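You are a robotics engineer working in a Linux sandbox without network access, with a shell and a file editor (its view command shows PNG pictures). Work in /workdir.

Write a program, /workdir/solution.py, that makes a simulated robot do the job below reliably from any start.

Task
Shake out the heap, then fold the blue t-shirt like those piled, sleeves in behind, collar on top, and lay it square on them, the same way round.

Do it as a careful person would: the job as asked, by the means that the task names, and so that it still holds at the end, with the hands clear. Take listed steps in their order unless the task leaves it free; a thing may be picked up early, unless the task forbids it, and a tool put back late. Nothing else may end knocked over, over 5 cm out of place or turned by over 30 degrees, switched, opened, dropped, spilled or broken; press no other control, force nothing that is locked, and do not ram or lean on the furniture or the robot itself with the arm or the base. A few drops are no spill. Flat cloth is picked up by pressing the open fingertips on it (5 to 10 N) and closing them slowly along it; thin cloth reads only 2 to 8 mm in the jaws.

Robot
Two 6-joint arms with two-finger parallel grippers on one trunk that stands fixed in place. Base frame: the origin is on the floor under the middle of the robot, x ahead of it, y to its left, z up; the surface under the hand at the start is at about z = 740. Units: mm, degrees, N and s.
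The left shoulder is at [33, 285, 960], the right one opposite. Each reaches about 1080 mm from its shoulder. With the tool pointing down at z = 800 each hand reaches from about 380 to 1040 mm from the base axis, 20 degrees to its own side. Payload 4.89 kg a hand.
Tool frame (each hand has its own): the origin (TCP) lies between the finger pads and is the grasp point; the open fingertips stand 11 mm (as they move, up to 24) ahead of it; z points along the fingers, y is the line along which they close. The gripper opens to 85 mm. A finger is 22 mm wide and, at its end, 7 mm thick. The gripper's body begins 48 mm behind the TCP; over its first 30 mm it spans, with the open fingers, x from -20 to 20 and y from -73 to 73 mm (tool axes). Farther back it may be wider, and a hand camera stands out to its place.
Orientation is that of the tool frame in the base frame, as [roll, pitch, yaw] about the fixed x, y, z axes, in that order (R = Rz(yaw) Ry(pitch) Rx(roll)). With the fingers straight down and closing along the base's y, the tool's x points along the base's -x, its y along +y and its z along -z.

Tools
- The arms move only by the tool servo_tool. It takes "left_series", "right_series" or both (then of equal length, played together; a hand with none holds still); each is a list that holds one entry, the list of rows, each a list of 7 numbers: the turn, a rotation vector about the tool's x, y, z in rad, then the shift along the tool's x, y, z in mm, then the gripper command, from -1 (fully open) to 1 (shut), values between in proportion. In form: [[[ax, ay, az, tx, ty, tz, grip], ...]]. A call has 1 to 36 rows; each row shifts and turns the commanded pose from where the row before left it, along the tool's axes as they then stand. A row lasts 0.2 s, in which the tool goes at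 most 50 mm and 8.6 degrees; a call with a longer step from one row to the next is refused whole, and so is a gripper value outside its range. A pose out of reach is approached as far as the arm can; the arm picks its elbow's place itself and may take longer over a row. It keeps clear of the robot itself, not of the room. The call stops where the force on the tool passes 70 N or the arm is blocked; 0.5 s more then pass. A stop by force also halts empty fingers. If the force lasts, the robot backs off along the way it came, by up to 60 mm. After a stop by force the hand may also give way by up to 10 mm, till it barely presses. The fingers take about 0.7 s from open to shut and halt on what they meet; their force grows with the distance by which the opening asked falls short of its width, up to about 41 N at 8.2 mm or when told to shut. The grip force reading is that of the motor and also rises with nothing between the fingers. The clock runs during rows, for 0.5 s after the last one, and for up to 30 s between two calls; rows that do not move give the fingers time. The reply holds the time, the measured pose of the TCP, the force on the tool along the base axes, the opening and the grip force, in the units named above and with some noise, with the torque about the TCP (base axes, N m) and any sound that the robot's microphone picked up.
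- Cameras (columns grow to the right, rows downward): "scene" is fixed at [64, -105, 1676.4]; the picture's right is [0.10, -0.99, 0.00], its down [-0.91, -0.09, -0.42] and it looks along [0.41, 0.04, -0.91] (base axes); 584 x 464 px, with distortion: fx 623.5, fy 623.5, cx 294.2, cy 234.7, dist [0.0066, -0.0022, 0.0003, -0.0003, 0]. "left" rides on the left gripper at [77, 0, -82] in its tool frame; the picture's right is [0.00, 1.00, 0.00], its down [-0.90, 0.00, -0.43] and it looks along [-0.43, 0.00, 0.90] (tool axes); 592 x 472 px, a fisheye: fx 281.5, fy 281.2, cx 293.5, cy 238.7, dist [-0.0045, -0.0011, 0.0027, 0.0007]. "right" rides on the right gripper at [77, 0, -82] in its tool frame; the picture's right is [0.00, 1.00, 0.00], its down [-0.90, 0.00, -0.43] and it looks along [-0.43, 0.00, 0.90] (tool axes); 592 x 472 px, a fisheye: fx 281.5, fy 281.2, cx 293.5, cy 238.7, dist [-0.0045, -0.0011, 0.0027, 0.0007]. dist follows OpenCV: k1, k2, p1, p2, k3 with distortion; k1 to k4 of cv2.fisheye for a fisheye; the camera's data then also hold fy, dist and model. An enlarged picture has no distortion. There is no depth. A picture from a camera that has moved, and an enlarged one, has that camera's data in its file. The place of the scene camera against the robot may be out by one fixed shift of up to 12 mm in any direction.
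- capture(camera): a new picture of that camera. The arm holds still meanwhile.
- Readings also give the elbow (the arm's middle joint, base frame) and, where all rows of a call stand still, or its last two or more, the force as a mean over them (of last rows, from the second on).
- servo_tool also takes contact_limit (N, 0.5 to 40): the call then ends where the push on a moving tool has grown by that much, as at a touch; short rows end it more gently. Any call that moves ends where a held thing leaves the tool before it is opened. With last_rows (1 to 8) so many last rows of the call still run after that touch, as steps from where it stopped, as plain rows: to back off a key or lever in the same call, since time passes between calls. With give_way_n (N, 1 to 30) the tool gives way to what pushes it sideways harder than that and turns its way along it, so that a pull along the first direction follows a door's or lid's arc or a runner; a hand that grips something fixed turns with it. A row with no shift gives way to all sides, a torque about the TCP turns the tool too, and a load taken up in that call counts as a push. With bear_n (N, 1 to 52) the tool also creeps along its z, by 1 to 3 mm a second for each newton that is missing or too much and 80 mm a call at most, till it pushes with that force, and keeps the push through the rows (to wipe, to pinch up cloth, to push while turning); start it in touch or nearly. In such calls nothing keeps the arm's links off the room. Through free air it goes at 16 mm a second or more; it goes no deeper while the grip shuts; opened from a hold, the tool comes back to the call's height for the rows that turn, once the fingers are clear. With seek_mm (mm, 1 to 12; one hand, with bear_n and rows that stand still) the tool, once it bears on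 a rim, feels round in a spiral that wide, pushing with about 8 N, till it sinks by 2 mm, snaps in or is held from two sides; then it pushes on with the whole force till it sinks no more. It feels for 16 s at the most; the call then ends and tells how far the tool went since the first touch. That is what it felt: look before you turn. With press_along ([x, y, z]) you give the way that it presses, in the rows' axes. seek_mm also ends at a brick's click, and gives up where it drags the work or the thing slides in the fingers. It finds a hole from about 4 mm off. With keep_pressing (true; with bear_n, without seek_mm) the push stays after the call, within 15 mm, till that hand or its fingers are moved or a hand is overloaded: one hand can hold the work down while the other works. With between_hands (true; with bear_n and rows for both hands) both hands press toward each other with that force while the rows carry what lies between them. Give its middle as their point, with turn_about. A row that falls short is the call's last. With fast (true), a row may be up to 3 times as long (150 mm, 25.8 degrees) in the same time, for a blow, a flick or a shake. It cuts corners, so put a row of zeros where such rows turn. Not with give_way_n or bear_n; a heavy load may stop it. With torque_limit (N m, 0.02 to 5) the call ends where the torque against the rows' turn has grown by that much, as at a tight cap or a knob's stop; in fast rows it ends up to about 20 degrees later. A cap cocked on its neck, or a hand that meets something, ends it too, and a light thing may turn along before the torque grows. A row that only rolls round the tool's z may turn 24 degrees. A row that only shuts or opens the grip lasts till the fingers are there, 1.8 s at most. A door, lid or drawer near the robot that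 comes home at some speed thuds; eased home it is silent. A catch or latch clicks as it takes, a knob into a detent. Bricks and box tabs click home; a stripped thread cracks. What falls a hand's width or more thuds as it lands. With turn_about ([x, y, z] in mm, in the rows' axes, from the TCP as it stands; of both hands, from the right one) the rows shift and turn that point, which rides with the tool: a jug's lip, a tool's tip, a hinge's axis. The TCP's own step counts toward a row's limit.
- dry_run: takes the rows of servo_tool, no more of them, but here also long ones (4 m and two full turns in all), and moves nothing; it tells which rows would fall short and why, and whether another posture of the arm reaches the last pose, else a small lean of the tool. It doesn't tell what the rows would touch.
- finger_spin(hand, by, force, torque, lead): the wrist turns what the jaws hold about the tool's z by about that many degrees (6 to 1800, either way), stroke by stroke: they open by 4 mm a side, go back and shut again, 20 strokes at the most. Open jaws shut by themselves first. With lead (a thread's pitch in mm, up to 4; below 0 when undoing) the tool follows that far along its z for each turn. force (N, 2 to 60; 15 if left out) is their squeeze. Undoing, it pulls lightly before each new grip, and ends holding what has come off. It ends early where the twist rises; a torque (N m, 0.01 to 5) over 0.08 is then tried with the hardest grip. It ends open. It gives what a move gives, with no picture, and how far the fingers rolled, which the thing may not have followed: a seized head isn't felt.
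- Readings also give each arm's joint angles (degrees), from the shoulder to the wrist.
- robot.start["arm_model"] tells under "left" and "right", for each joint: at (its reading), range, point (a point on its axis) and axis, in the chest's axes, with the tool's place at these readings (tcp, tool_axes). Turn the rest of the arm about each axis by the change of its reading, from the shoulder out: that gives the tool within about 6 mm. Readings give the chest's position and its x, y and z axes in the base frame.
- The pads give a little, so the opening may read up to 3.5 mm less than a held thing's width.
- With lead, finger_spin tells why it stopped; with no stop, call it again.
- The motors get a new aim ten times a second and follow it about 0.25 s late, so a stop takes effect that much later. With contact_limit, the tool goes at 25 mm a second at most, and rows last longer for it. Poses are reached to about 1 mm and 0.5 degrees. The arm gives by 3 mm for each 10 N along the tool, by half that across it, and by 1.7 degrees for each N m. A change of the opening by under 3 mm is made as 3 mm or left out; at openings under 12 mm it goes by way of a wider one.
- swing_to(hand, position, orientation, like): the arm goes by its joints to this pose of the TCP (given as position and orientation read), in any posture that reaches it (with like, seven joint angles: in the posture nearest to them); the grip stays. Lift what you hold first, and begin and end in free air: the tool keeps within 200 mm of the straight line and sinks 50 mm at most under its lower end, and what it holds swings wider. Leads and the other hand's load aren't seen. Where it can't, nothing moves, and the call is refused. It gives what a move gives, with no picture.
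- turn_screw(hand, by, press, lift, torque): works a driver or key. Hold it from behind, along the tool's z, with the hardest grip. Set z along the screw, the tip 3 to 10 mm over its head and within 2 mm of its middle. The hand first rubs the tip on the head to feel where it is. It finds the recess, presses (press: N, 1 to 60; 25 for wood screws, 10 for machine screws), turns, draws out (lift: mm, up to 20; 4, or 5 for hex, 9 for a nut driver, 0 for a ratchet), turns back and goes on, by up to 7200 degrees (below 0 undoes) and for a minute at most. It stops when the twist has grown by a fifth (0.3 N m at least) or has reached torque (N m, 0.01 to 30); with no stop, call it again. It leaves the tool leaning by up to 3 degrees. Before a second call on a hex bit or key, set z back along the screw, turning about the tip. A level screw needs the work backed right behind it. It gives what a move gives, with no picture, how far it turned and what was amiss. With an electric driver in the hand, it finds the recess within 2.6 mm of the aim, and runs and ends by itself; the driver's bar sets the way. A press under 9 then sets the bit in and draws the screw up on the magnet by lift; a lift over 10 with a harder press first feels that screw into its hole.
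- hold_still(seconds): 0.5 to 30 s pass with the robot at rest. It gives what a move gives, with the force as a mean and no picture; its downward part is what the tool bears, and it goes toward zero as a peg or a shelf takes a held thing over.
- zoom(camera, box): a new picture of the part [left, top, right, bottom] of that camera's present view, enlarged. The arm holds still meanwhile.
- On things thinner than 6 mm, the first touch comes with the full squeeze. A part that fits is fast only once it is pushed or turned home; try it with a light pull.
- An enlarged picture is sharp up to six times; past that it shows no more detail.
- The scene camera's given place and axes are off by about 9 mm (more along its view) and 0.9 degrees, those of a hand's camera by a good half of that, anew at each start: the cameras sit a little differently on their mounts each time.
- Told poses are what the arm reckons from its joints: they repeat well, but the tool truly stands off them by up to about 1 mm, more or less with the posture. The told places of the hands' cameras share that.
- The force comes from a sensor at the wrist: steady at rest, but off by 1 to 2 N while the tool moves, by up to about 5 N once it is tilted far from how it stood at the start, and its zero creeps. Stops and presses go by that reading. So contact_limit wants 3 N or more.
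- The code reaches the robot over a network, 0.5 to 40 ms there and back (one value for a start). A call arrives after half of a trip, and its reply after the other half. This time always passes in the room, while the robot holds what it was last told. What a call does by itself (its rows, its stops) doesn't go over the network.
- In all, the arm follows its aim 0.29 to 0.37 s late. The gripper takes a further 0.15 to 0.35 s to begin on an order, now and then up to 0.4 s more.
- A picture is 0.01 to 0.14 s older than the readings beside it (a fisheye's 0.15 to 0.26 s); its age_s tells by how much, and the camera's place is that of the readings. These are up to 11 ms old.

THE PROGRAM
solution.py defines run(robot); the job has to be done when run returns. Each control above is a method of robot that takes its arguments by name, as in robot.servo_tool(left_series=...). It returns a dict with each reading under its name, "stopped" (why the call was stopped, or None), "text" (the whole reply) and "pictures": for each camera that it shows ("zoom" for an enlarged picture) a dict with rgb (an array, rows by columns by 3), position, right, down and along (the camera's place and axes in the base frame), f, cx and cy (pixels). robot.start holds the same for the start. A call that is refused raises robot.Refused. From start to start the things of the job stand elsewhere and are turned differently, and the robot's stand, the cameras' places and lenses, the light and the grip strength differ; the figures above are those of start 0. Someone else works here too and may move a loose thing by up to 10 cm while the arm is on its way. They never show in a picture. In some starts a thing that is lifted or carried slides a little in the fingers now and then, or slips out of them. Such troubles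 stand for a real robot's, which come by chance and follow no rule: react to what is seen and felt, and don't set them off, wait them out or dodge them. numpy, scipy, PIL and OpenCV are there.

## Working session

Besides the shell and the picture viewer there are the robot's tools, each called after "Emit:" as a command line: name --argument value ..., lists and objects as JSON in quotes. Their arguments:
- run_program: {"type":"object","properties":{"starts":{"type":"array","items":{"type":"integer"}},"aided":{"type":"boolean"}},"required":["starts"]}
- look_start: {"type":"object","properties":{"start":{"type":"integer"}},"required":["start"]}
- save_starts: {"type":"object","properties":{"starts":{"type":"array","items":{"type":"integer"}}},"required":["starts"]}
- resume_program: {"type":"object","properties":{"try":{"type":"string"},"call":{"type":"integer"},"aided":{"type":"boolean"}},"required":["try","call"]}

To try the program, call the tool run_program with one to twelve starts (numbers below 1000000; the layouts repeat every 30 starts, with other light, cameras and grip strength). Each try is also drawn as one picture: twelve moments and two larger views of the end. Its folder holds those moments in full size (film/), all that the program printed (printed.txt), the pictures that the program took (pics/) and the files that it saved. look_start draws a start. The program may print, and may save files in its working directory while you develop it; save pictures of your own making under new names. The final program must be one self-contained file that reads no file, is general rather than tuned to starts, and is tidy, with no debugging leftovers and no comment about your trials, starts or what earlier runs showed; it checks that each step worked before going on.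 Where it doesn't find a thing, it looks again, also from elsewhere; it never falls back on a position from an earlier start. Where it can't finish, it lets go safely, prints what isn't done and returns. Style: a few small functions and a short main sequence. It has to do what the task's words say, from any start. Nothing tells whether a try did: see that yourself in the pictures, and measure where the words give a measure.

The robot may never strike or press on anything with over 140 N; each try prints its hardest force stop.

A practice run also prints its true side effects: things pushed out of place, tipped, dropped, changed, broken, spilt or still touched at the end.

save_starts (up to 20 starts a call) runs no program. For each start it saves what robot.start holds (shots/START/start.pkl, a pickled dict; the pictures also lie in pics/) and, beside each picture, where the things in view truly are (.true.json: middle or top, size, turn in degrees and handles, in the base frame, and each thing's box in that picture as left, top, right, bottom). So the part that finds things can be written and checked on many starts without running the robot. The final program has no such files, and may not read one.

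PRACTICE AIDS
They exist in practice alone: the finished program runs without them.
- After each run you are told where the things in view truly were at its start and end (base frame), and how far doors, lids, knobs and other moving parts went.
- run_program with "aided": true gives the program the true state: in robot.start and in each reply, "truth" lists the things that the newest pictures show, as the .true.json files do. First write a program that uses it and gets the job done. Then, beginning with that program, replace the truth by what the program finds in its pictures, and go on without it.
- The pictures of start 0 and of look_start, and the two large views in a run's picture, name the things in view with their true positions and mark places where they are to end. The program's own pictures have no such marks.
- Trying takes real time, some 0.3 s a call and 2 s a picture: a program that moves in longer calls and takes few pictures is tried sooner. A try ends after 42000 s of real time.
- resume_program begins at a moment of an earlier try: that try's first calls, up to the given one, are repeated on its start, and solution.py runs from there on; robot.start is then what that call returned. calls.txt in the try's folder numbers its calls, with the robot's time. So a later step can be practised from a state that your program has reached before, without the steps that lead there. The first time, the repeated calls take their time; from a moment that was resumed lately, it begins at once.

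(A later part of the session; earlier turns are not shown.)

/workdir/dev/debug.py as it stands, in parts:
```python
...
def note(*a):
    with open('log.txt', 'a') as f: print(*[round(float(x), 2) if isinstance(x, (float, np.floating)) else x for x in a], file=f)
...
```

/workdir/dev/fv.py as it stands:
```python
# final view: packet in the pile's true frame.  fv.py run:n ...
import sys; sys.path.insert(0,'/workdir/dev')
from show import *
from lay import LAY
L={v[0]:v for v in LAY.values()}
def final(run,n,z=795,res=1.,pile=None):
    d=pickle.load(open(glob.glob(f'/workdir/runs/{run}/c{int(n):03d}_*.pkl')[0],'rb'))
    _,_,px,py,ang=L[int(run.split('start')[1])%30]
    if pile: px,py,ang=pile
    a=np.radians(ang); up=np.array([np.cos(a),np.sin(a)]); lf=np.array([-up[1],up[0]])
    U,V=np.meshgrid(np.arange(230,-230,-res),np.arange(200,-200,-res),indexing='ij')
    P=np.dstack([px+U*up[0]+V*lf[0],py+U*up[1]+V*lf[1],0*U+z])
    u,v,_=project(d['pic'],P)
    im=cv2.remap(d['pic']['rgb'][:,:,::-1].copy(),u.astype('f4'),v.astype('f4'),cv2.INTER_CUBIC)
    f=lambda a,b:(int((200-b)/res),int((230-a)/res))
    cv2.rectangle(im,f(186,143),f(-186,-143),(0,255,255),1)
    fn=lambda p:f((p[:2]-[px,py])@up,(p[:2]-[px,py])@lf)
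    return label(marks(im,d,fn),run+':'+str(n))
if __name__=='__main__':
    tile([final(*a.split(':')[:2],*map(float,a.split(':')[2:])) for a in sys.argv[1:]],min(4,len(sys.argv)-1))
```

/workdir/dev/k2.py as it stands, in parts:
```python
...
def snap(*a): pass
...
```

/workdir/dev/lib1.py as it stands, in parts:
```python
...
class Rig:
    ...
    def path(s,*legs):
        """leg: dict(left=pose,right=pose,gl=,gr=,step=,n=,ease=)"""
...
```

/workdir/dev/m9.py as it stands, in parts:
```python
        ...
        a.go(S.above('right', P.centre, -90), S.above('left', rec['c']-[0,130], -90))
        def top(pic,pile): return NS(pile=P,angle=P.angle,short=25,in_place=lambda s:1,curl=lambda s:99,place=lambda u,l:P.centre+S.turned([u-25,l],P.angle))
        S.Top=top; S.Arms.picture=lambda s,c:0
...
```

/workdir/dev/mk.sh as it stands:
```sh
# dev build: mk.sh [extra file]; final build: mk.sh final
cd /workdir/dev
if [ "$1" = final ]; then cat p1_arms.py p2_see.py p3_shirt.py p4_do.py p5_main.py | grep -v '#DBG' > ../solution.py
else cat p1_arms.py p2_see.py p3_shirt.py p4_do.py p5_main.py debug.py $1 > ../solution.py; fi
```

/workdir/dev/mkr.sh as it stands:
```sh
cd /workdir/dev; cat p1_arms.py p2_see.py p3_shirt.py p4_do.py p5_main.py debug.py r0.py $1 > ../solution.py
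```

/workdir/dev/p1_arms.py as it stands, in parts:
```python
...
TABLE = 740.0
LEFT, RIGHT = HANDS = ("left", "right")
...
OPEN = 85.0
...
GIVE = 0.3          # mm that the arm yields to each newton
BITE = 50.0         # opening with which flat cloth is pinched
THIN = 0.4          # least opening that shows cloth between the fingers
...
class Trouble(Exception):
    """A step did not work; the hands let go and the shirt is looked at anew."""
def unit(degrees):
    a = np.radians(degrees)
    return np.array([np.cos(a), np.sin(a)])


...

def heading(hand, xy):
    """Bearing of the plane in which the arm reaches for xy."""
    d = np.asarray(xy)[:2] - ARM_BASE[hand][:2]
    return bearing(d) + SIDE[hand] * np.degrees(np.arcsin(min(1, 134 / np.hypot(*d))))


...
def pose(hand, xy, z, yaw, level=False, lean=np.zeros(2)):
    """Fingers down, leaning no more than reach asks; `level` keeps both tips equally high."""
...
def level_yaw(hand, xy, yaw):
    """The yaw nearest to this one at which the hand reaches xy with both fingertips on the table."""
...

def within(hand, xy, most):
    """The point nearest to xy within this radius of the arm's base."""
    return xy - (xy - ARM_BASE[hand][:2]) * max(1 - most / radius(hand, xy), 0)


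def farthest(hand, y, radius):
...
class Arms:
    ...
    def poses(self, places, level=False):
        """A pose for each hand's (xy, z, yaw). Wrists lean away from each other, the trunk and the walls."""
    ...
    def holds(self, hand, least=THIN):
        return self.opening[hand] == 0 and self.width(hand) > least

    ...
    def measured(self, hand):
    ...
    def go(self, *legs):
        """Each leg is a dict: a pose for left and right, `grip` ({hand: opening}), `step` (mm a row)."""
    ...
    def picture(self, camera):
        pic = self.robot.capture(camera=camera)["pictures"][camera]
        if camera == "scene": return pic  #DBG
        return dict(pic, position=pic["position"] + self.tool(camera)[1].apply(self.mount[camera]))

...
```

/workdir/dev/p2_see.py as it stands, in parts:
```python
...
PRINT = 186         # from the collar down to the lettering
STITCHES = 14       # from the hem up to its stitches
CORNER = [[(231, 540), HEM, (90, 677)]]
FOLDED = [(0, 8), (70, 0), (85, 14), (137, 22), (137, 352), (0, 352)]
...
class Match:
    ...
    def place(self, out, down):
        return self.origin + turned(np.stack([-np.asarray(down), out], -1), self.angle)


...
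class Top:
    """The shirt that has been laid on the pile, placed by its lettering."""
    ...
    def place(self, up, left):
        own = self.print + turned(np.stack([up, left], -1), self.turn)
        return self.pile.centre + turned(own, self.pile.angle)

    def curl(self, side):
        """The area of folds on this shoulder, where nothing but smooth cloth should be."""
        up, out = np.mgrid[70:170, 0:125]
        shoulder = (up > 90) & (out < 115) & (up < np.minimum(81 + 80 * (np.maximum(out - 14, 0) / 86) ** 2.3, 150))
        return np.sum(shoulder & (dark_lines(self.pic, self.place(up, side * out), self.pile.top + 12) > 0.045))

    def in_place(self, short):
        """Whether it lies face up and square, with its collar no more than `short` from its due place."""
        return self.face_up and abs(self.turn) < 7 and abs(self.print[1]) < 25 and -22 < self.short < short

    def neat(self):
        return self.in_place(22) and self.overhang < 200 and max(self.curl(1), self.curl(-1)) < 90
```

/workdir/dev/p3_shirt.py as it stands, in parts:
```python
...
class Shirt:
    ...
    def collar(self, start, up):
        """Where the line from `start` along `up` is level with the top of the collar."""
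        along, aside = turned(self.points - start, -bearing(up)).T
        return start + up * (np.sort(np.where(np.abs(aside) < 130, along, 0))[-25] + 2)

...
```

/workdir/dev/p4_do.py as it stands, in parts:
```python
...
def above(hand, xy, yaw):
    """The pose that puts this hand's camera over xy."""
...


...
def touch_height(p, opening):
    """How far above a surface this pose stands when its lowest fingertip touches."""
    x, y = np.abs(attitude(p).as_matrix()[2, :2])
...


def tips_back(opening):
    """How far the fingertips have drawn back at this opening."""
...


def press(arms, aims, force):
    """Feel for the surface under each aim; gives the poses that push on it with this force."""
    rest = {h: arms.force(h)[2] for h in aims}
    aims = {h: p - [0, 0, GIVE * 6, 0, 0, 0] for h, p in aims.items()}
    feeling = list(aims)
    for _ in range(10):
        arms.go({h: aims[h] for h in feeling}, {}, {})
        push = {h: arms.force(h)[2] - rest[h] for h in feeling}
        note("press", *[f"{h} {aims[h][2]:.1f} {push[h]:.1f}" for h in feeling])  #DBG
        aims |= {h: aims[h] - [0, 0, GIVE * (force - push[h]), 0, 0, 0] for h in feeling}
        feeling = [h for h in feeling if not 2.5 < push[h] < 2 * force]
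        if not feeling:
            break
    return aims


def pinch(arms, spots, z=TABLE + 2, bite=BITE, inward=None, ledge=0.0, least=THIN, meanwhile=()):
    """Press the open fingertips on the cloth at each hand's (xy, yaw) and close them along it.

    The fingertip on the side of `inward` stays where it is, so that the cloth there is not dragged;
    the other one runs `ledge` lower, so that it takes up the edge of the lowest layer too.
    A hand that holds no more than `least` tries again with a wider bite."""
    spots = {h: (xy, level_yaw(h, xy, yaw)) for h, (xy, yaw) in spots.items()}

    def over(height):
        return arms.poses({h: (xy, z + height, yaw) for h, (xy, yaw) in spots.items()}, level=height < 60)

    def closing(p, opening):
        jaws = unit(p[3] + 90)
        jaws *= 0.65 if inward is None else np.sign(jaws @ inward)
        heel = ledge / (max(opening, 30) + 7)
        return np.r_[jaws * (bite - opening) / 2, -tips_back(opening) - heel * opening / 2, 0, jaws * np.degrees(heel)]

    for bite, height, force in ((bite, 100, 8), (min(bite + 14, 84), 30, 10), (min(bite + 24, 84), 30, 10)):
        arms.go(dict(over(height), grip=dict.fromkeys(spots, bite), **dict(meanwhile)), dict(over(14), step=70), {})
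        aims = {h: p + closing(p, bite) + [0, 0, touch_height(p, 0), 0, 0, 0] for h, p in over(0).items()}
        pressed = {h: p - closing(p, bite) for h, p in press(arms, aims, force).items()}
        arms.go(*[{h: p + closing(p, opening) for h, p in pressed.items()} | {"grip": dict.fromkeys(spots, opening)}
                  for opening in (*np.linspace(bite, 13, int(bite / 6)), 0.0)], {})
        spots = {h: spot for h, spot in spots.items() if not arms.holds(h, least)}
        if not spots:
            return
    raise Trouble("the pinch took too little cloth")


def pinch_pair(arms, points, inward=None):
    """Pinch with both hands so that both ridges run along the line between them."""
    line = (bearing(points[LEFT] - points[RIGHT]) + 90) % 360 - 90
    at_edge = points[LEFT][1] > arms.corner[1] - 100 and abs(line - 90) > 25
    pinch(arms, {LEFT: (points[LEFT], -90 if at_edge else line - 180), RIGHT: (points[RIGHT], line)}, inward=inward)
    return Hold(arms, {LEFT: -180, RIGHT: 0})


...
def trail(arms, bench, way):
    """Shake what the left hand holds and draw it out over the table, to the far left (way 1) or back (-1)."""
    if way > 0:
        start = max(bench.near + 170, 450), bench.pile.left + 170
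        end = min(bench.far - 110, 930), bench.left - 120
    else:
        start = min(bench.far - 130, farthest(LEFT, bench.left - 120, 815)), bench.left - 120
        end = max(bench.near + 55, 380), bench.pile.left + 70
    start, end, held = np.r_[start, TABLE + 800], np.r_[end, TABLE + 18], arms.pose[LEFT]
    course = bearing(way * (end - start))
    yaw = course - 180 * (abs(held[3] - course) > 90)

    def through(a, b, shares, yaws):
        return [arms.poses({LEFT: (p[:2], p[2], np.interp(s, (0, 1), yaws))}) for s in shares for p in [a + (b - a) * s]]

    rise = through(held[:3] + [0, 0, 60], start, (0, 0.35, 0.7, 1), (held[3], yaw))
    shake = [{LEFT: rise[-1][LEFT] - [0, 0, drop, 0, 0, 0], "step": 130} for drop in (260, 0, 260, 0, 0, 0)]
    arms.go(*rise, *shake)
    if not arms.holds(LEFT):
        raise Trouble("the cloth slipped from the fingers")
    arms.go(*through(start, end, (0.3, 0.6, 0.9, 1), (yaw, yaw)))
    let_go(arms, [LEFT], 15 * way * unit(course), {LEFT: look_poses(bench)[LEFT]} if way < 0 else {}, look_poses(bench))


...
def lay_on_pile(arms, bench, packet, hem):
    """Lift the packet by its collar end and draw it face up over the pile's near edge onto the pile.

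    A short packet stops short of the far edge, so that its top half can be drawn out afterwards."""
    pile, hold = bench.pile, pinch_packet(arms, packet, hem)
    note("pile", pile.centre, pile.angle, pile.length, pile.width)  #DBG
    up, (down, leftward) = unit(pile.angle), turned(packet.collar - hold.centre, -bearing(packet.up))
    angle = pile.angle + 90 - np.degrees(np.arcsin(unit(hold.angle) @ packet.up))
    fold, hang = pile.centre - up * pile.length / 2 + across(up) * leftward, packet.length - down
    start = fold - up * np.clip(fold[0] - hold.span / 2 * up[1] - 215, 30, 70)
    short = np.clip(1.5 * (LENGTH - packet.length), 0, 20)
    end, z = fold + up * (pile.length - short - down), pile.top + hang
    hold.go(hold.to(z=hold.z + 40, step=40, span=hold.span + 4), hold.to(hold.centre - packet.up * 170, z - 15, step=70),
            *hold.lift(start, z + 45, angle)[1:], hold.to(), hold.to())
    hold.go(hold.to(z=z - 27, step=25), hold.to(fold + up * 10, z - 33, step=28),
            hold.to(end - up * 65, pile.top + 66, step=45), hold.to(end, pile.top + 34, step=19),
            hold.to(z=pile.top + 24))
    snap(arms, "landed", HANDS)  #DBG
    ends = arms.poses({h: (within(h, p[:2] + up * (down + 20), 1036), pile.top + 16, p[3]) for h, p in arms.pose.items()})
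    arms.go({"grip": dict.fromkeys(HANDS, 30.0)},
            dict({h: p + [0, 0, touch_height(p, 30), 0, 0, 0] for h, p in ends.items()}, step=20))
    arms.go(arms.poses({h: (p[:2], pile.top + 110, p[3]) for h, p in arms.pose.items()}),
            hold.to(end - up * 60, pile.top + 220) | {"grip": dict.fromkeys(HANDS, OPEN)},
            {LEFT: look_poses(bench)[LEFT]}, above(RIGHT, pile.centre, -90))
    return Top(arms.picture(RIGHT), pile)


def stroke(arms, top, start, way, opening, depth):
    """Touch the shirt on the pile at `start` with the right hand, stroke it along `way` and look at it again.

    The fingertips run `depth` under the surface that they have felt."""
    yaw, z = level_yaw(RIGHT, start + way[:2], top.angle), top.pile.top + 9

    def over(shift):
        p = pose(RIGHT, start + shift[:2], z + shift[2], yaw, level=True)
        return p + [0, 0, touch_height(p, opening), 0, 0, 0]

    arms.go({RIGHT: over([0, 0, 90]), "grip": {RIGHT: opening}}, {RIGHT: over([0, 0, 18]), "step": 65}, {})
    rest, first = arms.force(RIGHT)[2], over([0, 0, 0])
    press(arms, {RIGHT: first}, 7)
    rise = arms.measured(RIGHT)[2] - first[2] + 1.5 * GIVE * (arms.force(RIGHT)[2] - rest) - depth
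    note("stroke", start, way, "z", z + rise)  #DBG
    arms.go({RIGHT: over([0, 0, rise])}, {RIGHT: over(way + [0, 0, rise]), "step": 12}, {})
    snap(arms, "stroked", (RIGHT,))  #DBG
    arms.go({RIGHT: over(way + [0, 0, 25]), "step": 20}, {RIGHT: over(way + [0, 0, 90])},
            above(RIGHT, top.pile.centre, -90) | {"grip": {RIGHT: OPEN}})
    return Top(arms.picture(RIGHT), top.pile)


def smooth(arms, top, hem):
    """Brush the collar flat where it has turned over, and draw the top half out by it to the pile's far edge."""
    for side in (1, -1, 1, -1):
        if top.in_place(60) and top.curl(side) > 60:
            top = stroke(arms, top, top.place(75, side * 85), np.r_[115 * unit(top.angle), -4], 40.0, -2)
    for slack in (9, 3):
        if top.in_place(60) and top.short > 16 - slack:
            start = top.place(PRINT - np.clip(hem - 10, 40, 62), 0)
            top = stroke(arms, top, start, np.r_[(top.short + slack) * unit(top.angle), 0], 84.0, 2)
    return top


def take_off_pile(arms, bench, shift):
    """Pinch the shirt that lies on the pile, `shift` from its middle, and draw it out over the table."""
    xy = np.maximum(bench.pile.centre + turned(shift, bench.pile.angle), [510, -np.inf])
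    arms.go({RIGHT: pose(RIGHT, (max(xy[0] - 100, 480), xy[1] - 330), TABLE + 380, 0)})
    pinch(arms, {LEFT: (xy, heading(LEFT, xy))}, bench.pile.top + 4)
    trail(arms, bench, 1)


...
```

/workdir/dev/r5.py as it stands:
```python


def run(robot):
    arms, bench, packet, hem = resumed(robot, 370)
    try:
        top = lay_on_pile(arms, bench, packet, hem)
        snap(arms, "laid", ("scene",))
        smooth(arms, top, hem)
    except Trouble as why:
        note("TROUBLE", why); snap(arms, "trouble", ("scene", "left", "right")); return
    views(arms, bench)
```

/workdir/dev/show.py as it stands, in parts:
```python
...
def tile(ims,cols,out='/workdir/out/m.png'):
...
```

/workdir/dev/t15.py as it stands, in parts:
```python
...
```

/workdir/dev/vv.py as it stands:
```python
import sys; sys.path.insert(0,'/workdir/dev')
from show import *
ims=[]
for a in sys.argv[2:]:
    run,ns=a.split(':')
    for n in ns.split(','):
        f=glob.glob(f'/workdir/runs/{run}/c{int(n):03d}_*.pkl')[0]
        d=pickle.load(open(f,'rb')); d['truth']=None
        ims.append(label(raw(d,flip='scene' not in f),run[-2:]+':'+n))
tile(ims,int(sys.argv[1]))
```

```bash
cd /workdir; cut -c1-200 runs/034_start42/log.txt; python dev/t15.py '034*'; python - <<'E'
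import sys,re; sys.path[:0]=['/workdir','/workdir/dev']
import numpy as np, cv2, looks as L
from fv import final
from show import tile
log=open('/workdir/runs/034_start42/log.txt').read()
tile([final('034_start42',n,795,0.7) for n in re.findall(r'#(\d+) cap right.*\ntop',log)],3)
E
```

```text
#1 rows 10 t=162.4 (+2.6) real 87 |l [642 220 784] F[-1.4 -1.   2. ] w4.0 |r [418 222 783] F[1.4 0.2 0.8] w6.0 
#2 rows 8 t=165.2 (+2.8) real 100 |l [640 256 856] F[0.2 0.3 0. ] w30.0 |r [422  32 963] F[ 0.   0.5 -0.6] w30.0 
#3 rows 12 t=168.2 (+3.0) real 10 |l [ 528  122 1124] F[-0.3  0.4 -0.4] w30.0 |r [ 718 -389 1127] F[-0.7  0.7 -0.6] w30.0 
#4 cap right [[569, 263, 748], [487, 255, 751], [614, 192, 748], [455, 185, 752]] [532.0, 309.0, 742.0] 0.27
#5 cap left
hem [63 41]
strip [531.5 326. ] 90.0 len 363.98 w [267.6 287.4] bulge 5.02 skew 1.05 letters 0
pins {'left': array([641.3, 285.5]), 'right': array([421.7, 285.5])} hem 63 inner 75 bite 69
#6 rows 4 t=171.0 (+2.8) real 7 |l [ 681  325 1015] F[-0.1  0.1 -0.2] w30.0 
#7 rows 12 t=174.8 (+3.8) real 49 |l [642 288 786] F[-0.3  0.2  0.5] w69.2 |r [420 286 786] F[-0.6  0.8 -0.6] w69.2 
#8 rows 3 t=176.0 (+1.2) real 45 |l [643 287 761] F[-1.3  1.   6.9] w69.6 |r [421 288 761] F[-0.7  1.4  5.4] w69.6 
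press left 734.6 6.4 right 734.6 6.0
#9 rows 13 t=179.8 (+3.8) real 229 |l [643 257 771] F[ 0.4  3.5 12.1] w8.0 |r [420 256 771] F[-0.2  3.7 10. ] w8.4 
snap pinched
#10 cap left
#11 cap right [[573, 260, 751], [488, 253, 750], [613, 194, 748], [457, 187, 752]] [530.0, 278.0, 764.0] 0.24
pile [ 715.9 -311.8] -5.9 356.66 281.17
#12 rows 14 t=183.3 (+3.5) real 150 |l [ 480 -178 1136] F[-0.6 -0.8 -0.5] w7.2 |r [ 458 -401 1135] F[-0.2  1.5 -1. ] w7.6 
#13 rows 17 t=187.3 (+4.0) real 182 |l [ 808 -203  832] F[-0.4 -0.9  3. ] w7.2 |r [ 794 -432  836] F[-0.3  1.1  0.9] w8.0 
snap landed
#14 cap left
#15 cap right [[816, -273, 833], [803, -365, 807], [732, -238, 806], [721, -384, 796]] [788.0, -318.0, 826.0] 0.23
#16 rows 6 t=189.8 (+2.5) real 111 |l [ 875 -197  830] F[ 0.5 -1.2  0.4] w30.4 |r [ 887 -442  822] F[-0.3  0.9 -1. ] w30.0 
#17 rows 24 t=195.2 (+5.4) real 51 |l [ 694  456 1104] F[ 0.5 -0.1  0.1] w85.2 |r [ 716 -389 1124] F[-0.6  1.2 -1.2] w85.2 
#18 cap right [[843, -284, 799], [813, -361, 799], [732, -238, 806], [721, -383, 797]] [859.0, -328.0, 789.0] 0.26
top True over 0.0 print [-20.   -5.1] turn -0.84 short 19.3 curl 0 0
snap laid
#19 cap scene
#20 rows 8 t=197.6 (+2.4) real 18 |r [ 827 -330  822] F[ 0.6  1.1 -0.5] w85.2 
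#21 rows 3 t=199.4 (+1.8) real 69 |r [ 828 -330  807] F[-0.7  0.6  6.2] w82.4 
press right 779.6 6.7
stroke [ 827.6 -330.4] [28.1 -3.3  0. ] z 796.36
#22 rows 5 t=201.0 (+1.6) real 93 |r [ 855 -333  805] F[-1.4  0.6  1.3] w81.6 
snap stroked
#23 cap right [[847, -285, 791], [815, -361, 797], [736, -239, 806], [722, -383, 796]] [877.0, -332.0, 794.0] 0.27
#24 rows 8 t=203.2 (+2.2) real 89 |r [ 716 -391 1123] F[ 0.4  0.8 -1. ] w85.2 
#25 cap right [[846, -286, 797], [815, -361, 798], [735, -238, 807], [721, -383, 797]] [871.0, -332.0, 790.0] 0.27
top True over 0.0 print [-9.6 -9.3] turn -1.5 short 8.91 curl 0 0
snap end
#26 cap scene
#27 cap right [[846, -286, 797], [815, -361, 798], [735, -238, 807], [721, -383, 797]] [871.0, -332.0, 790.0] 0.27
#28 rows 10 t=206.0 (+2.8) real 9 |r [ 716 -234 1124] F[-0.7  0.6 -0.8] w85.2 
snap turned
#29 cap right [[846, -286, 797], [815, -361, 798], [735, -238, 807], [721, -383, 797]] [871.0, -332.0, 790.0] 0.27
#30 rows 4 t=207.5 (+1.5) real 6 |r [ 806 -513  934] F[-0.8  1.3 -0.4] w85.2 
snap turned
#31 cap right [[846, -286, 797], [815, -361, 798], [735, -238, 807], [721, -383, 797]] [871.0, -332.0, 790.0] 0.27
034_start42 L ['363.98'] [('63', '75')] c [-27, -1] corners [[-173, -140], [138, -122], [145, 126], [-180, 130]] neck [153, -4] 790.0 top 823.0 open 0.27
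```

View /workdir/out/m.png

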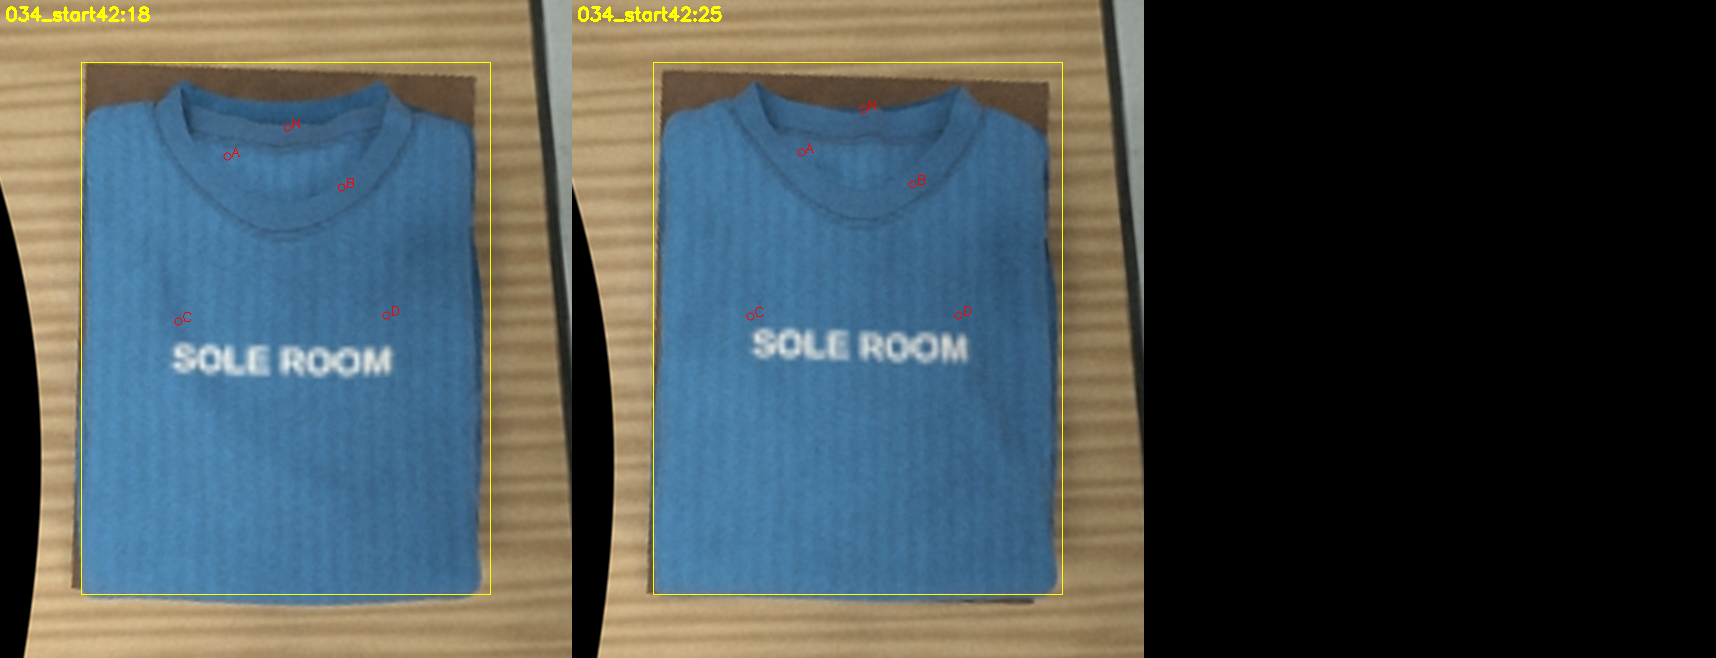

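```bash
cd /workdir/dev; python - <<'E'
def sub(f,a,b):
    s=open(f).read(); assert s.count(a)==1,(f,a,s.count(a)); open(f,'w').write(s.replace(a,b))
sub('p4_do.py','np.r_[(top.short + slack) * unit(top.angle), 0], 84.0, 2)','np.r_[(top.short + slack) * unit(top.angle), -2], OPEN, 2)')
s=open('r5.py').read().replace('370','380')
s+='''

def within(hand, xy, most):
    return xy - unit(-6) * 75
'''
open('r6.py','w').write(s)
E
cd ..; sh dev/mkr.sh r6.py; python -c "import solution"
```

```text
(no output)
```

Emit:
resume_program --try "021_start42" --call 81 --aided true

```text
start 42: the program ran to its end; ended at 207 s after 31 calls; force stops 0; side effects: none; picture: runs/035_start42/film.png
truly, at the start (base frame, mm): blue works t-shirt middle [628.0, 112.0, 786.0], its own corners (two of the hem, then the upper outer ends) [[734.0, 109.0, 742.0], [698.0, 114.0, 741.0], [703.0, 185.0, 770.0], [707.0, 171.0, 744.0]], the middle of its top edge [565.0, 110.0, 819.0], 13% lying open; folded blue t-shirt middle [719.0, -312.0, 777.0], turned -96.0 degrees; folded blue t-shirt middle [735.0, -315.0, 757.0], turned -98.0 degrees; shirt board middle [715.0, -307.0, 744.0], turned -97.0 degrees
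truly, at the end (base frame, mm): blue works t-shirt middle [692.0, -310.0, 799.0], its own corners (two of the hem, then the upper outer ends) [[827.0, -284.0, 796.0], [811.0, -364.0, 795.0], [744.0, -237.0, 803.0], [729.0, -382.0, 797.0]], the middle of its top edge [878.0, -324.0, 789.0], 28% lying open; folded blue t-shirt middle [719.0, -312.0, 777.0], turned -96.0 degrees; folded blue t-shirt middle [735.0, -315.0, 757.0], turned -98.0 degrees; shirt board middle [715.0, -308.0, 744.0], turned -97.0 degrees
```

```bash
cd /workdir; cut -c1-200 runs/035_start42/log.txt; python dev/t15.py '035*'; cat > dev/t25.py <<'E'
# every look at the top of the pile
import sys,re,glob; sys.path[:0]=['/workdir','/workdir/dev']
from fv import final
from show import tile
ims=[]
for d in sorted(sum([glob.glob('/workdir/runs/'+p) for p in sys.argv[2:]],[])):
    log=open(d+'/log.txt').read(); run=d.split('/')[-1]
    ims+=[final(run,n,795,float(sys.argv[1])) for n in re.findall(r'#(\d+) cap right.*\ntop ',log)]
tile(ims,min(len(ims),int(1900*float(sys.argv[1])/400)))
E
python dev/t25.py 0.7 '035*'
```

```text
#1 rows 9 t=162.2 (+2.4) real 98 |l [641 200 784] F[-1.5 -1.1  1.9] w4.0 |r [418 202 784] F[0.8 0.4 0.6] w6.0 
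#2 rows 8 t=165.3 (+3.1) real 105 |l [639 237 856] F[-0.1  0.3 -0.1] w30.0 |r [423  12 962] F[-0.1  0.8 -1.7] w30.0 
#3 rows 12 t=168.3 (+3.0) real 10 |l [ 529  121 1124] F[-0.4 -0.1 -0.6] w30.0 |r [ 718 -389 1126] F[-0.7  0.7 -0.2] w30.0 
#4 cap right [[570, 240, 750], [486, 232, 750], [614, 188, 747], [455, 181, 752]] [533.0, 306.0, 742.0] 0.28
#5 cap left
hem [78 75]
strip [526.5 324.2] 91.75 len 375.97 w [268.9 279.6] bulge 10.86 skew 1.23 letters 0
pins {'left': array([638.4, 276.6]), 'right': array([417.6, 269.9])} hem 80.93 inner 92.93 bite 84
#6 rows 4 t=170.1 (+1.8) real 5 |l [ 677  319 1014] F[-0.6 -0.2  0.4] w30.4 
#7 rows 12 t=173.1 (+3.0) real 21 |l [640 277 784] F[-0.3  0.3  0.1] w84.4 |r [419 271 786] F[ 0.5  0.5 -0.6] w84.4 
#8 rows 3 t=174.3 (+1.2) real 44 |l [640 279 756] F[-0.9  0.   3.9] w85.2 |r [416 273 756] F[1.7 1.2 3.6] w85.2 
press left 729.8 3.8 right 729.8 4.2
#9 rows 16 t=178.2 (+3.9) real 228 |l [642 240 771] F[-0.5  4.8 14.4] w8.0 |r [418 234 771] F[ 1.   3.2 10.3] w8.4 
snap pinched
#10 cap left
#11 cap right [[572, 238, 751], [486, 229, 755], [615, 191, 746], [457, 184, 752]] [531.0, 258.0, 757.0] 0.24
pile [ 716.9 -311.9] -5.88 357.93 280.96
#12 rows 14 t=181.6 (+3.4) real 176 |l [ 481 -174 1132] F[ 0.  -0.6 -1.2] w6.8 |r [ 457 -400 1134] F[-0.1  1.4 -1.4] w8.0 
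#13 rows 17 t=185.6 (+4.0) real 253 |l [ 807 -203  833] F[ 0.1 -1.2  1.5] w6.8 |r [ 792 -432  834] F[-0.4  2.   1.9] w8.0 
snap landed
#14 cap left
#15 cap right [[813, -278, 816], [804, -365, 806], [743, -237, 801], [729, -382, 797]] [784.0, -314.0, 822.0] 0.24
#16 rows 3 t=187.7 (+2.1) real 84 |l [ 842 -207  829] F[-0.9 -1.4  1. ] w29.6 |r [ 829 -436  822] F[-0.5  1.2 -0.9] w30.0 
#17 rows 23 t=192.9 (+5.2) real 78 |l [ 691  458 1101] F[-0.6 -0.8  0.2] w84.8 |r [ 715 -390 1124] F[ 0.   0.7 -1. ] w85.2 
#18 cap right [[827, -284, 797], [811, -364, 795], [743, -237, 802], [729, -382, 797]] [870.0, -319.0, 789.0] 0.27
top True over 0.0 print [-12.8  -6.3] turn 1.75 short 12.72 curl 0 0
snap laid
#19 cap scene
#20 rows 8 t=195.3 (+2.4) real 10 |r [ 827 -324  823] F[-0.7  1.6 -0.4] w85.2 
#21 rows 3 t=196.5 (+1.2) real 38 |r [ 827 -326  806] F[-0.4  2.   4.7] w85.2 
press right 779.2 5.1
stroke [ 827.3 -325.8] [21.7 -1.6 -2. ] z 795.59
#22 rows 4 t=197.9 (+1.4) real 51 |r [ 848 -328  802] F[-1.6  0.2  1.2] w85.2 
snap stroked
#23 cap right [[828, -284, 793], [812, -364, 793], [744, -237, 803], [730, -382, 797]] [878.0, -325.0, 789.0] 0.27
#24 rows 8 t=201.0 (+3.1) real 37 |r [ 719 -390 1123] F[-0.5  0.9 -0.4] w85.2 
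#25 cap right [[827, -284, 796], [811, -364, 795], [744, -237, 803], [729, -382, 797]] [878.0, -324.0, 789.0] 0.28
top True over 0.0 print [-3.4 -5.9] turn 2.49 short 3.4 curl 0 5
snap end
#26 cap scene
#27 cap right [[827, -284, 796], [811, -364, 795], [744, -237, 803], [729, -382, 797]] [878.0, -324.0, 789.0] 0.28
#28 rows 10 t=204.6 (+3.6) real 9 |r [ 716 -236 1124] F[-0.4  0.5 -0.7] w85.2 
snap turned
#29 cap right [[827, -284, 796], [811, -364, 795], [744, -237, 803], [729, -382, 797]] [878.0, -324.0, 789.0] 0.28
#30 rows 4 t=206.8 (+2.2) real 6 |r [ 806 -510  935] F[ 0.1  1.7 -0.7] w85.2 
snap turned
#31 cap right [[827, -284, 796], [811, -364, 795], [744, -237, 803], [729, -382, 797]] [878.0, -324.0, 789.0] 0.28
035_start42 L ['375.97'] [('80.93', '92.93')] c [-27, -1] corners [[-172, -145], [145, -126], [145, 131], [-190, 125]] neck [159, 5] 789.0 top 825.0 open 0.28
```

View /workdir/out/m.png

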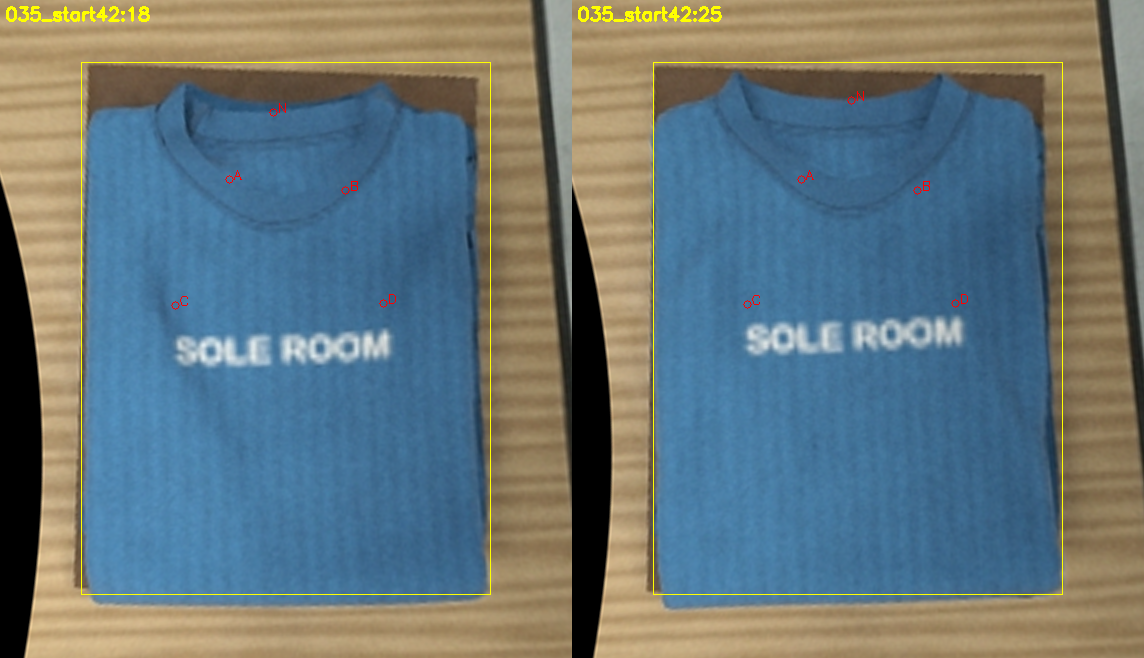

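```bash
cd /workdir/dev; python - <<'E'
s=open('r5.py').read().replace('370','380').replace('top = lay_on_pile(arms, bench, packet, hem)','top = lay_on_pile(arms, bench, packet, 91)')
s+='''

def within(hand, xy, most):
    return xy - unit(-6) * 92
'''
open('r6.py','w').write(s)
E
cd ..; sh dev/mkr.sh r6.py; python -c "import solution"
```

```text
(no output)
```

Emit:
resume_program --try "021_start42" --call 81 --aided true

```text
start 42: the program ran to its end; ended at 208 s after 31 calls; force stops 0; side effects: none; picture: runs/036_start42/film.png
truly, at the start (base frame, mm): blue works t-shirt middle [628.0, 112.0, 786.0], its own corners (two of the hem, then the upper outer ends) [[734.0, 109.0, 742.0], [698.0, 114.0, 741.0], [703.0, 185.0, 770.0], [707.0, 171.0, 744.0]], the middle of its top edge [565.0, 110.0, 819.0], 13% lying open; folded blue t-shirt middle [719.0, -312.0, 777.0], turned -96.0 degrees; folded blue t-shirt middle [735.0, -315.0, 757.0], turned -98.0 degrees; shirt board middle [715.0, -307.0, 744.0], turned -97.0 degrees
truly, at the end (base frame, mm): blue works t-shirt middle [742.0, -303.0, 800.0], its own corners (two of the hem, then the upper outer ends) [[858.0, -295.0, 797.0], [822.0, -366.0, 795.0], [827.0, -240.0, 802.0], [769.0, -384.0, 799.0]], the middle of its top edge [911.0, -359.0, 762.0], 26% lying open; folded blue t-shirt middle [719.0, -312.0, 777.0], turned -96.0 degrees; folded blue t-shirt middle [735.0, -315.0, 757.0], turned -98.0 degrees; shirt board middle [715.0, -308.0, 744.0], turned -97.0 degrees
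```

```bash
cd /workdir; cut -c1-200 runs/036_start42/log.txt | tail -n +14; python dev/t15.py '036*'; python dev/t25.py 0.7 '036*'; cp out/m.png out/a.png; python dev/vv.py 3 036_start42:15,23,31
```

```text
snap pinched
#10 cap left
#11 cap right [[571, 231, 763], [487, 228, 758], [614, 190, 745], [456, 183, 752]] [531.0, 250.0, 753.0] 0.23
pile [ 716.9 -311.8] -5.99 357.78 280.93
#12 rows 14 t=182.6 (+3.6) real 176 |l [ 480 -175 1120] F[ 0.3 -0.9 -0.5] w8.4 |r [ 458 -402 1120] F[-0.1  2.  -1.7] w8.8 
#13 rows 17 t=186.6 (+4.0) real 188 |l [ 797 -200  832] F[-0.4 -1.5  1.4] w8.4 |r [ 782 -432  835] F[-0.1  2.8  1.4] w9.2 
snap landed
#14 cap left
#15 cap right [[797, -279, 833], [796, -362, 813], [755, -235, 801], [737, -388, 797]] [768.0, -318.0, 817.0] 0.22
#16 rows 3 t=188.5 (+1.9) real 80 |l [ 826 -205  830] F[-0.6 -1.3  0. ] w30.4 |r [ 811 -436  823] F[-1.5  1.   0.9] w30.0 
#17 rows 23 t=193.7 (+5.2) real 129 |l [ 692  455 1104] F[0.4 0.  0.2] w85.2 |r [ 716 -387 1124] F[-0.2  0.6 -0.6] w85.2 
#18 cap right [[837, -289, 797], [809, -361, 795], [754, -235, 801], [737, -388, 798]] [811.0, -330.0, 807.0] 0.26
top True over 0.0 print [-13.   -4.5] turn -0.48 short 12.92 curl 173 11
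snap laid
#19 cap scene
#20 rows 8 t=196.0 (+2.3) real 34 |r [ 787 -237  835] F[-0.4  1.1 -0.5] w39.6 
#21 rows 3 t=197.2 (+1.2) real 69 |r [ 788 -238  818] F[-1.7  2.7  6.8] w40.0 
press right 790.3 7.3
stroke [ 787.5 -238.9] [114.3 -12.9  -4. ] z 801.1
#22 rows 12 t=200.2 (+3.0) real 194 |r [ 901 -253  816] F[-1.8  1.1  0.4] w39.6 
snap stroked
#23 cap right [[859, -294, 795], [822, -366, 795], [824, -243, 801], [766, -383, 799]] [903.0, -349.0, 788.0] 0.26
#24 rows 7 t=203.1 (+2.9) real 88 |r [ 718 -388 1123] F[-0.4  1.9 -0.1] w85.2 
#25 cap right [[858, -295, 797], [822, -366, 795], [827, -240, 802], [769, -384, 799]] [911.0, -359.0, 762.0] 0.26
top True over 192.0 print [67.1  8.7] turn -19.46 short -67.22 curl 165 13
snap end
#26 cap scene
#27 cap right [[858, -295, 797], [822, -366, 795], [827, -240, 802], [769, -384, 799]] [911.0, -359.0, 762.0] 0.26
#28 rows 10 t=206.7 (+3.6) real 10 |r [ 715 -235 1124] F[ 0.1  0.4 -1.1] w85.2 
snap turned
#29 cap right [[858, -295, 797], [822, -366, 795], [827, -240, 802], [769, -384, 799]] [911.0, -359.0, 762.0] 0.26
#30 rows 4 t=208.2 (+1.5) real 7 |r [ 806 -513  933] F[-0.1  0.9 -0.5] w85.2 
snap turned
#31 cap right [[858, -295, 797], [822, -366, 795], [827, -240, 802], [769, -384, 799]] [911.0, -359.0, 762.0] 0.26
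036_start42 L ['374.96'] [('91', '103')] c [22, 11] corners [[-118, -120], [178, -134], [221, 90], [-113, 147]] neck [196, -27] 762.0 top 852.0 open 0.26
```

View /workdir/out/a.png

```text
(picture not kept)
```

View /workdir/out/m.png

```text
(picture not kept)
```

```bash
cd /workdir/dev; python - <<'E'
def sub(f,a,b):
    s=open(f).read(); assert s.count(a)==1,(f,a,s.count(a)); open(f,'w').write(s.replace(a,b))
s=open('p4_do.py').read()
a=s.index('def pinch(arms'); b=s.index('def pinch_pair(')
s=s[:a]+'''def jaw_shift(p, opening, first, inward, ledge):
    """The shift of a pose that keeps its fingertips on a surface while the jaws go from `first` to this opening.

    The fingertip on the side of `inward` stays where it is, so that the cloth there is not dragged;
    the other one runs `ledge` lower."""
    jaws = unit(p[3] + 90)
    jaws *= 0.65 if inward is None else np.sign(jaws @ inward)
    heel = ledge / (max(opening, 30) + 7)
    return np.r_[jaws * (first - opening) / 2, -tips_back(opening) - heel * opening / 2, 0, jaws * np.degrees(heel)]


def pinch(arms, spots, z=TABLE + 2, bite=BITE, inward=None, ledge=0.0, least=THIN, meanwhile=()):
    """Press the open fingertips on the cloth at each hand's (xy, yaw) and close them along it.

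    With a `ledge` the outer fingertip takes up the edge of the lowest layer too.
    A hand that holds no more than `least` tries again with a wider bite."""
    spots = {h: (xy, level_yaw(h, xy, yaw)) for h, (xy, yaw) in spots.items()}

    def over(height):
        return arms.poses({h: (xy, z + height, yaw) for h, (xy, yaw) in spots.items()}, level=height < 60)

    def closing(p, opening):
        return jaw_shift(p, opening, bite, inward, ledge)

    for bite, height, force in ((bite, 100, 8), (min(bite + 14, 84), 30, 10), (min(bite + 24, 84), 30, 10)):
        arms.go(dict(over(height), grip=dict.fromkeys(spots, bite), **dict(meanwhile)), dict(over(14), step=70), {})
        aims = {h: raised(p + closing(p, bite), touch_height(p, 0)) for h, p in over(0).items()}
        pressed = {h: p - closing(p, bite) for h, p in press(arms, aims, force).items()}
        arms.go(*[{h: p + closing(p, opening) for h, p in pressed.items()} | {"grip": dict.fromkeys(spots, opening)}
                  for opening in (*np.linspace(bite, 13, int(bite / 6)), 0.0)], {})
        spots = {h: spot for h, spot in spots.items() if not arms.holds(h, least)}
        if not spots:
            return
    raise Trouble("the pinch took too little cloth")


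'''+s[b:]
a=s.index('def stroke('); b=s.index('def take_off_pile(')
s=s[:a]+'''def stroke(arms, pile, path):
    """Feel for the shirt on the pile at the first (pose, opening) of the right hand's path, and follow the path on it."""
    first, opening = path[0]
    arms.go({RIGHT: raised(first, 90), "grip": {RIGHT: opening}}, {RIGHT: raised(first, 18), "step": 65}, {})
    rest = arms.force(RIGHT)[2]
    press(arms, {RIGHT: first}, 7)
    rise = arms.measured(RIGHT)[2] - first[2] + 1.5 * GIVE * (arms.force(RIGHT)[2] - rest - 5)
    note("stroke", first, "rise", rise)  #DBG
    arms.go(*[{RIGHT: raised(p, rise), "grip": {RIGHT: opening}, "step": 12} for p, opening in path], {})
    snap(arms, "stroked", (RIGHT,))  #DBG
    arms.go({RIGHT: raised(arms.pose[RIGHT], 25), "step": 25}, {RIGHT: raised(arms.pose[RIGHT], 90)},
            above(RIGHT, pile.centre, -90) | {"grip": {RIGHT: OPEN}})
    return Top(arms.picture(RIGHT), pile)


def uncurl(arms, top, side):
    """Open the fingers behind a side of the collar that has turned over: one holds the cloth, one flips the collar."""
    xy, up = top.place(72, side * 80), unit(top.angle)
    p = pose(RIGHT, xy + 36 * up, top.pile.top + 13, level_yaw(RIGHT, xy + 36 * up, top.angle - 90), level=True)
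    p = raised(p, touch_height(p, 0))
    return stroke(arms, top.pile, [(p + jaw_shift(p, gap, OPEN, -up, -2), gap) for gap in np.linspace(13, OPEN, 9)])


def draw_out(arms, top, hem, distance):
    """Press the open fingertips on the collar, just clear of the hem under it, and draw it forward."""
    start, up = top.place(PRINT - np.clip(hem - 10, 40, 62), 0), unit(top.angle)
    yaw = level_yaw(RIGHT, start + distance * up, top.angle)
    ends = [pose(RIGHT, start + d * up, top.pile.top + z, yaw, level=True) for d, z in ((0, 9), (distance, 7))]
    return stroke(arms, top.pile, [(raised(p, touch_height(p, OPEN)), OPEN) for p in ends])


def smooth(arms, top, hem):
    """Lay the collar flat where it has turned over, and draw the top half out to the pile's far edge."""
    for side in (1, -1, 1, -1):
        if top.in_place(60) and top.curl(side) > CURLED:
            top = uncurl(arms, top, side)
    for slack in (8, 3):
        if top.in_place(60) and top.flat() and top.short > 16 - slack:
            top = draw_out(arms, top, hem, top.short + slack)
    return top


'''+s[b:]
s=s.replace("{h: p - [0, 0, GIVE * 6, 0, 0, 0] for h, p in aims.items()}","{h: raised(p, -6 * GIVE) for h, p in aims.items()}")
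s=s.replace("aims[h] - [0, 0, GIVE * (force - push[h]), 0, 0, 0]","raised(aims[h], GIVE * (push[h] - force))")
s=s.replace("rise[-1][LEFT] - [0, 0, drop, 0, 0, 0]","raised(rise[-1][LEFT], -drop)")
s=s.replace("p + [0, 0, touch_height(p, 30), 0, 0, 0]","raised(p, touch_height(p, 30))")
open('p4_do.py','w').write(s)
sub('p1_arms.py','def heading(hand, xy):','''def raised(p, height):
    return p + [0, 0, height, 0, 0, 0]


def heading(hand, xy):''')
sub('p2_see.py','''    def neat(self):
        return self.in_place(22) and self.overhang < 200 and max(self.curl(1), self.curl(-1)) < 90
''','''    def flat(self):
        return max(self.curl(1), self.curl(-1)) <= CURLED

    def neat(self):
        return self.in_place(22) and self.flat() and self.overhang < 200
''')
sub('p2_see.py','CORNER = ','CURLED = 70         # square mm of folds that show a collar turned over\nCORNER = ')
sub('m9.py','curl=lambda s:99,','curl=lambda s:99,flat=lambda:1,')
E
cd ..; sh dev/mk.sh; sh dev/mall.sh hf; sh dev/mkr.sh r6.py; python -c "import solution"; grep -n "0, 0, 0\]" dev/p4_do.py
```

```text
== 0 248.0 894.0 566.0 -227
    !!! ['lay_on_pile'] {'near': (16, (48, 7, 8))}
    !!! ['lay_on_pile'] {'near': (2, (45, 7, 8))}
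== 14 444.0 1150.0 804.0 27
    !!! ['lay_on_pile', 'pinch_packet', 'pinch', 'pinch', '<lambda>'] {'near': (0, (49, 8, 2))}
    !!! ['lay_on_pile', 'pinch_packet', 'pinch', 'pinch'] {'near': (9, (40, 8, 2))}
== 24 240.0 902.0 474.0 -255
    !!! ['lay_on_pile'] {'near': (14, (46, 7, 8))}
    !!! ['lay_on_pile'] {'near': (2, (37, 7, 8))}
== 26 270.0 888.0 468.0 -358
    !!! ['lay_on_pile'] {'near': (2, (36, 7, 8))}
```

Emit:
resume_program --try "021_start42" --call 81 --aided true

```text
start 42: the program ran to its end; ended at 206 s after 31 calls; force stops 0; side effects: none; picture: runs/037_start42/film.png
truly, at the start (base frame, mm): blue works t-shirt middle [628.0, 112.0, 786.0], its own corners (two of the hem, then the upper outer ends) [[734.0, 109.0, 742.0], [698.0, 114.0, 741.0], [703.0, 185.0, 770.0], [707.0, 171.0, 744.0]], the middle of its top edge [565.0, 110.0, 819.0], 13% lying open; folded blue t-shirt middle [719.0, -312.0, 777.0], turned -96.0 degrees; folded blue t-shirt middle [735.0, -315.0, 757.0], turned -98.0 degrees; shirt board middle [715.0, -307.0, 744.0], turned -97.0 degrees
truly, at the end (base frame, mm): blue works t-shirt middle [694.0, -307.0, 798.0], its own corners (two of the hem, then the upper outer ends) [[831.0, -283.0, 796.0], [811.0, -358.0, 795.0], [743.0, -231.0, 801.0], [738.0, -384.0, 797.0]], the middle of its top edge [880.0, -329.0, 789.0], 28% lying open; folded blue t-shirt middle [719.0, -312.0, 777.0], turned -96.0 degrees; folded blue t-shirt middle [735.0, -315.0, 757.0], turned -98.0 degrees; shirt board middle [715.0, -307.0, 744.0], turned -97.0 degrees
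```

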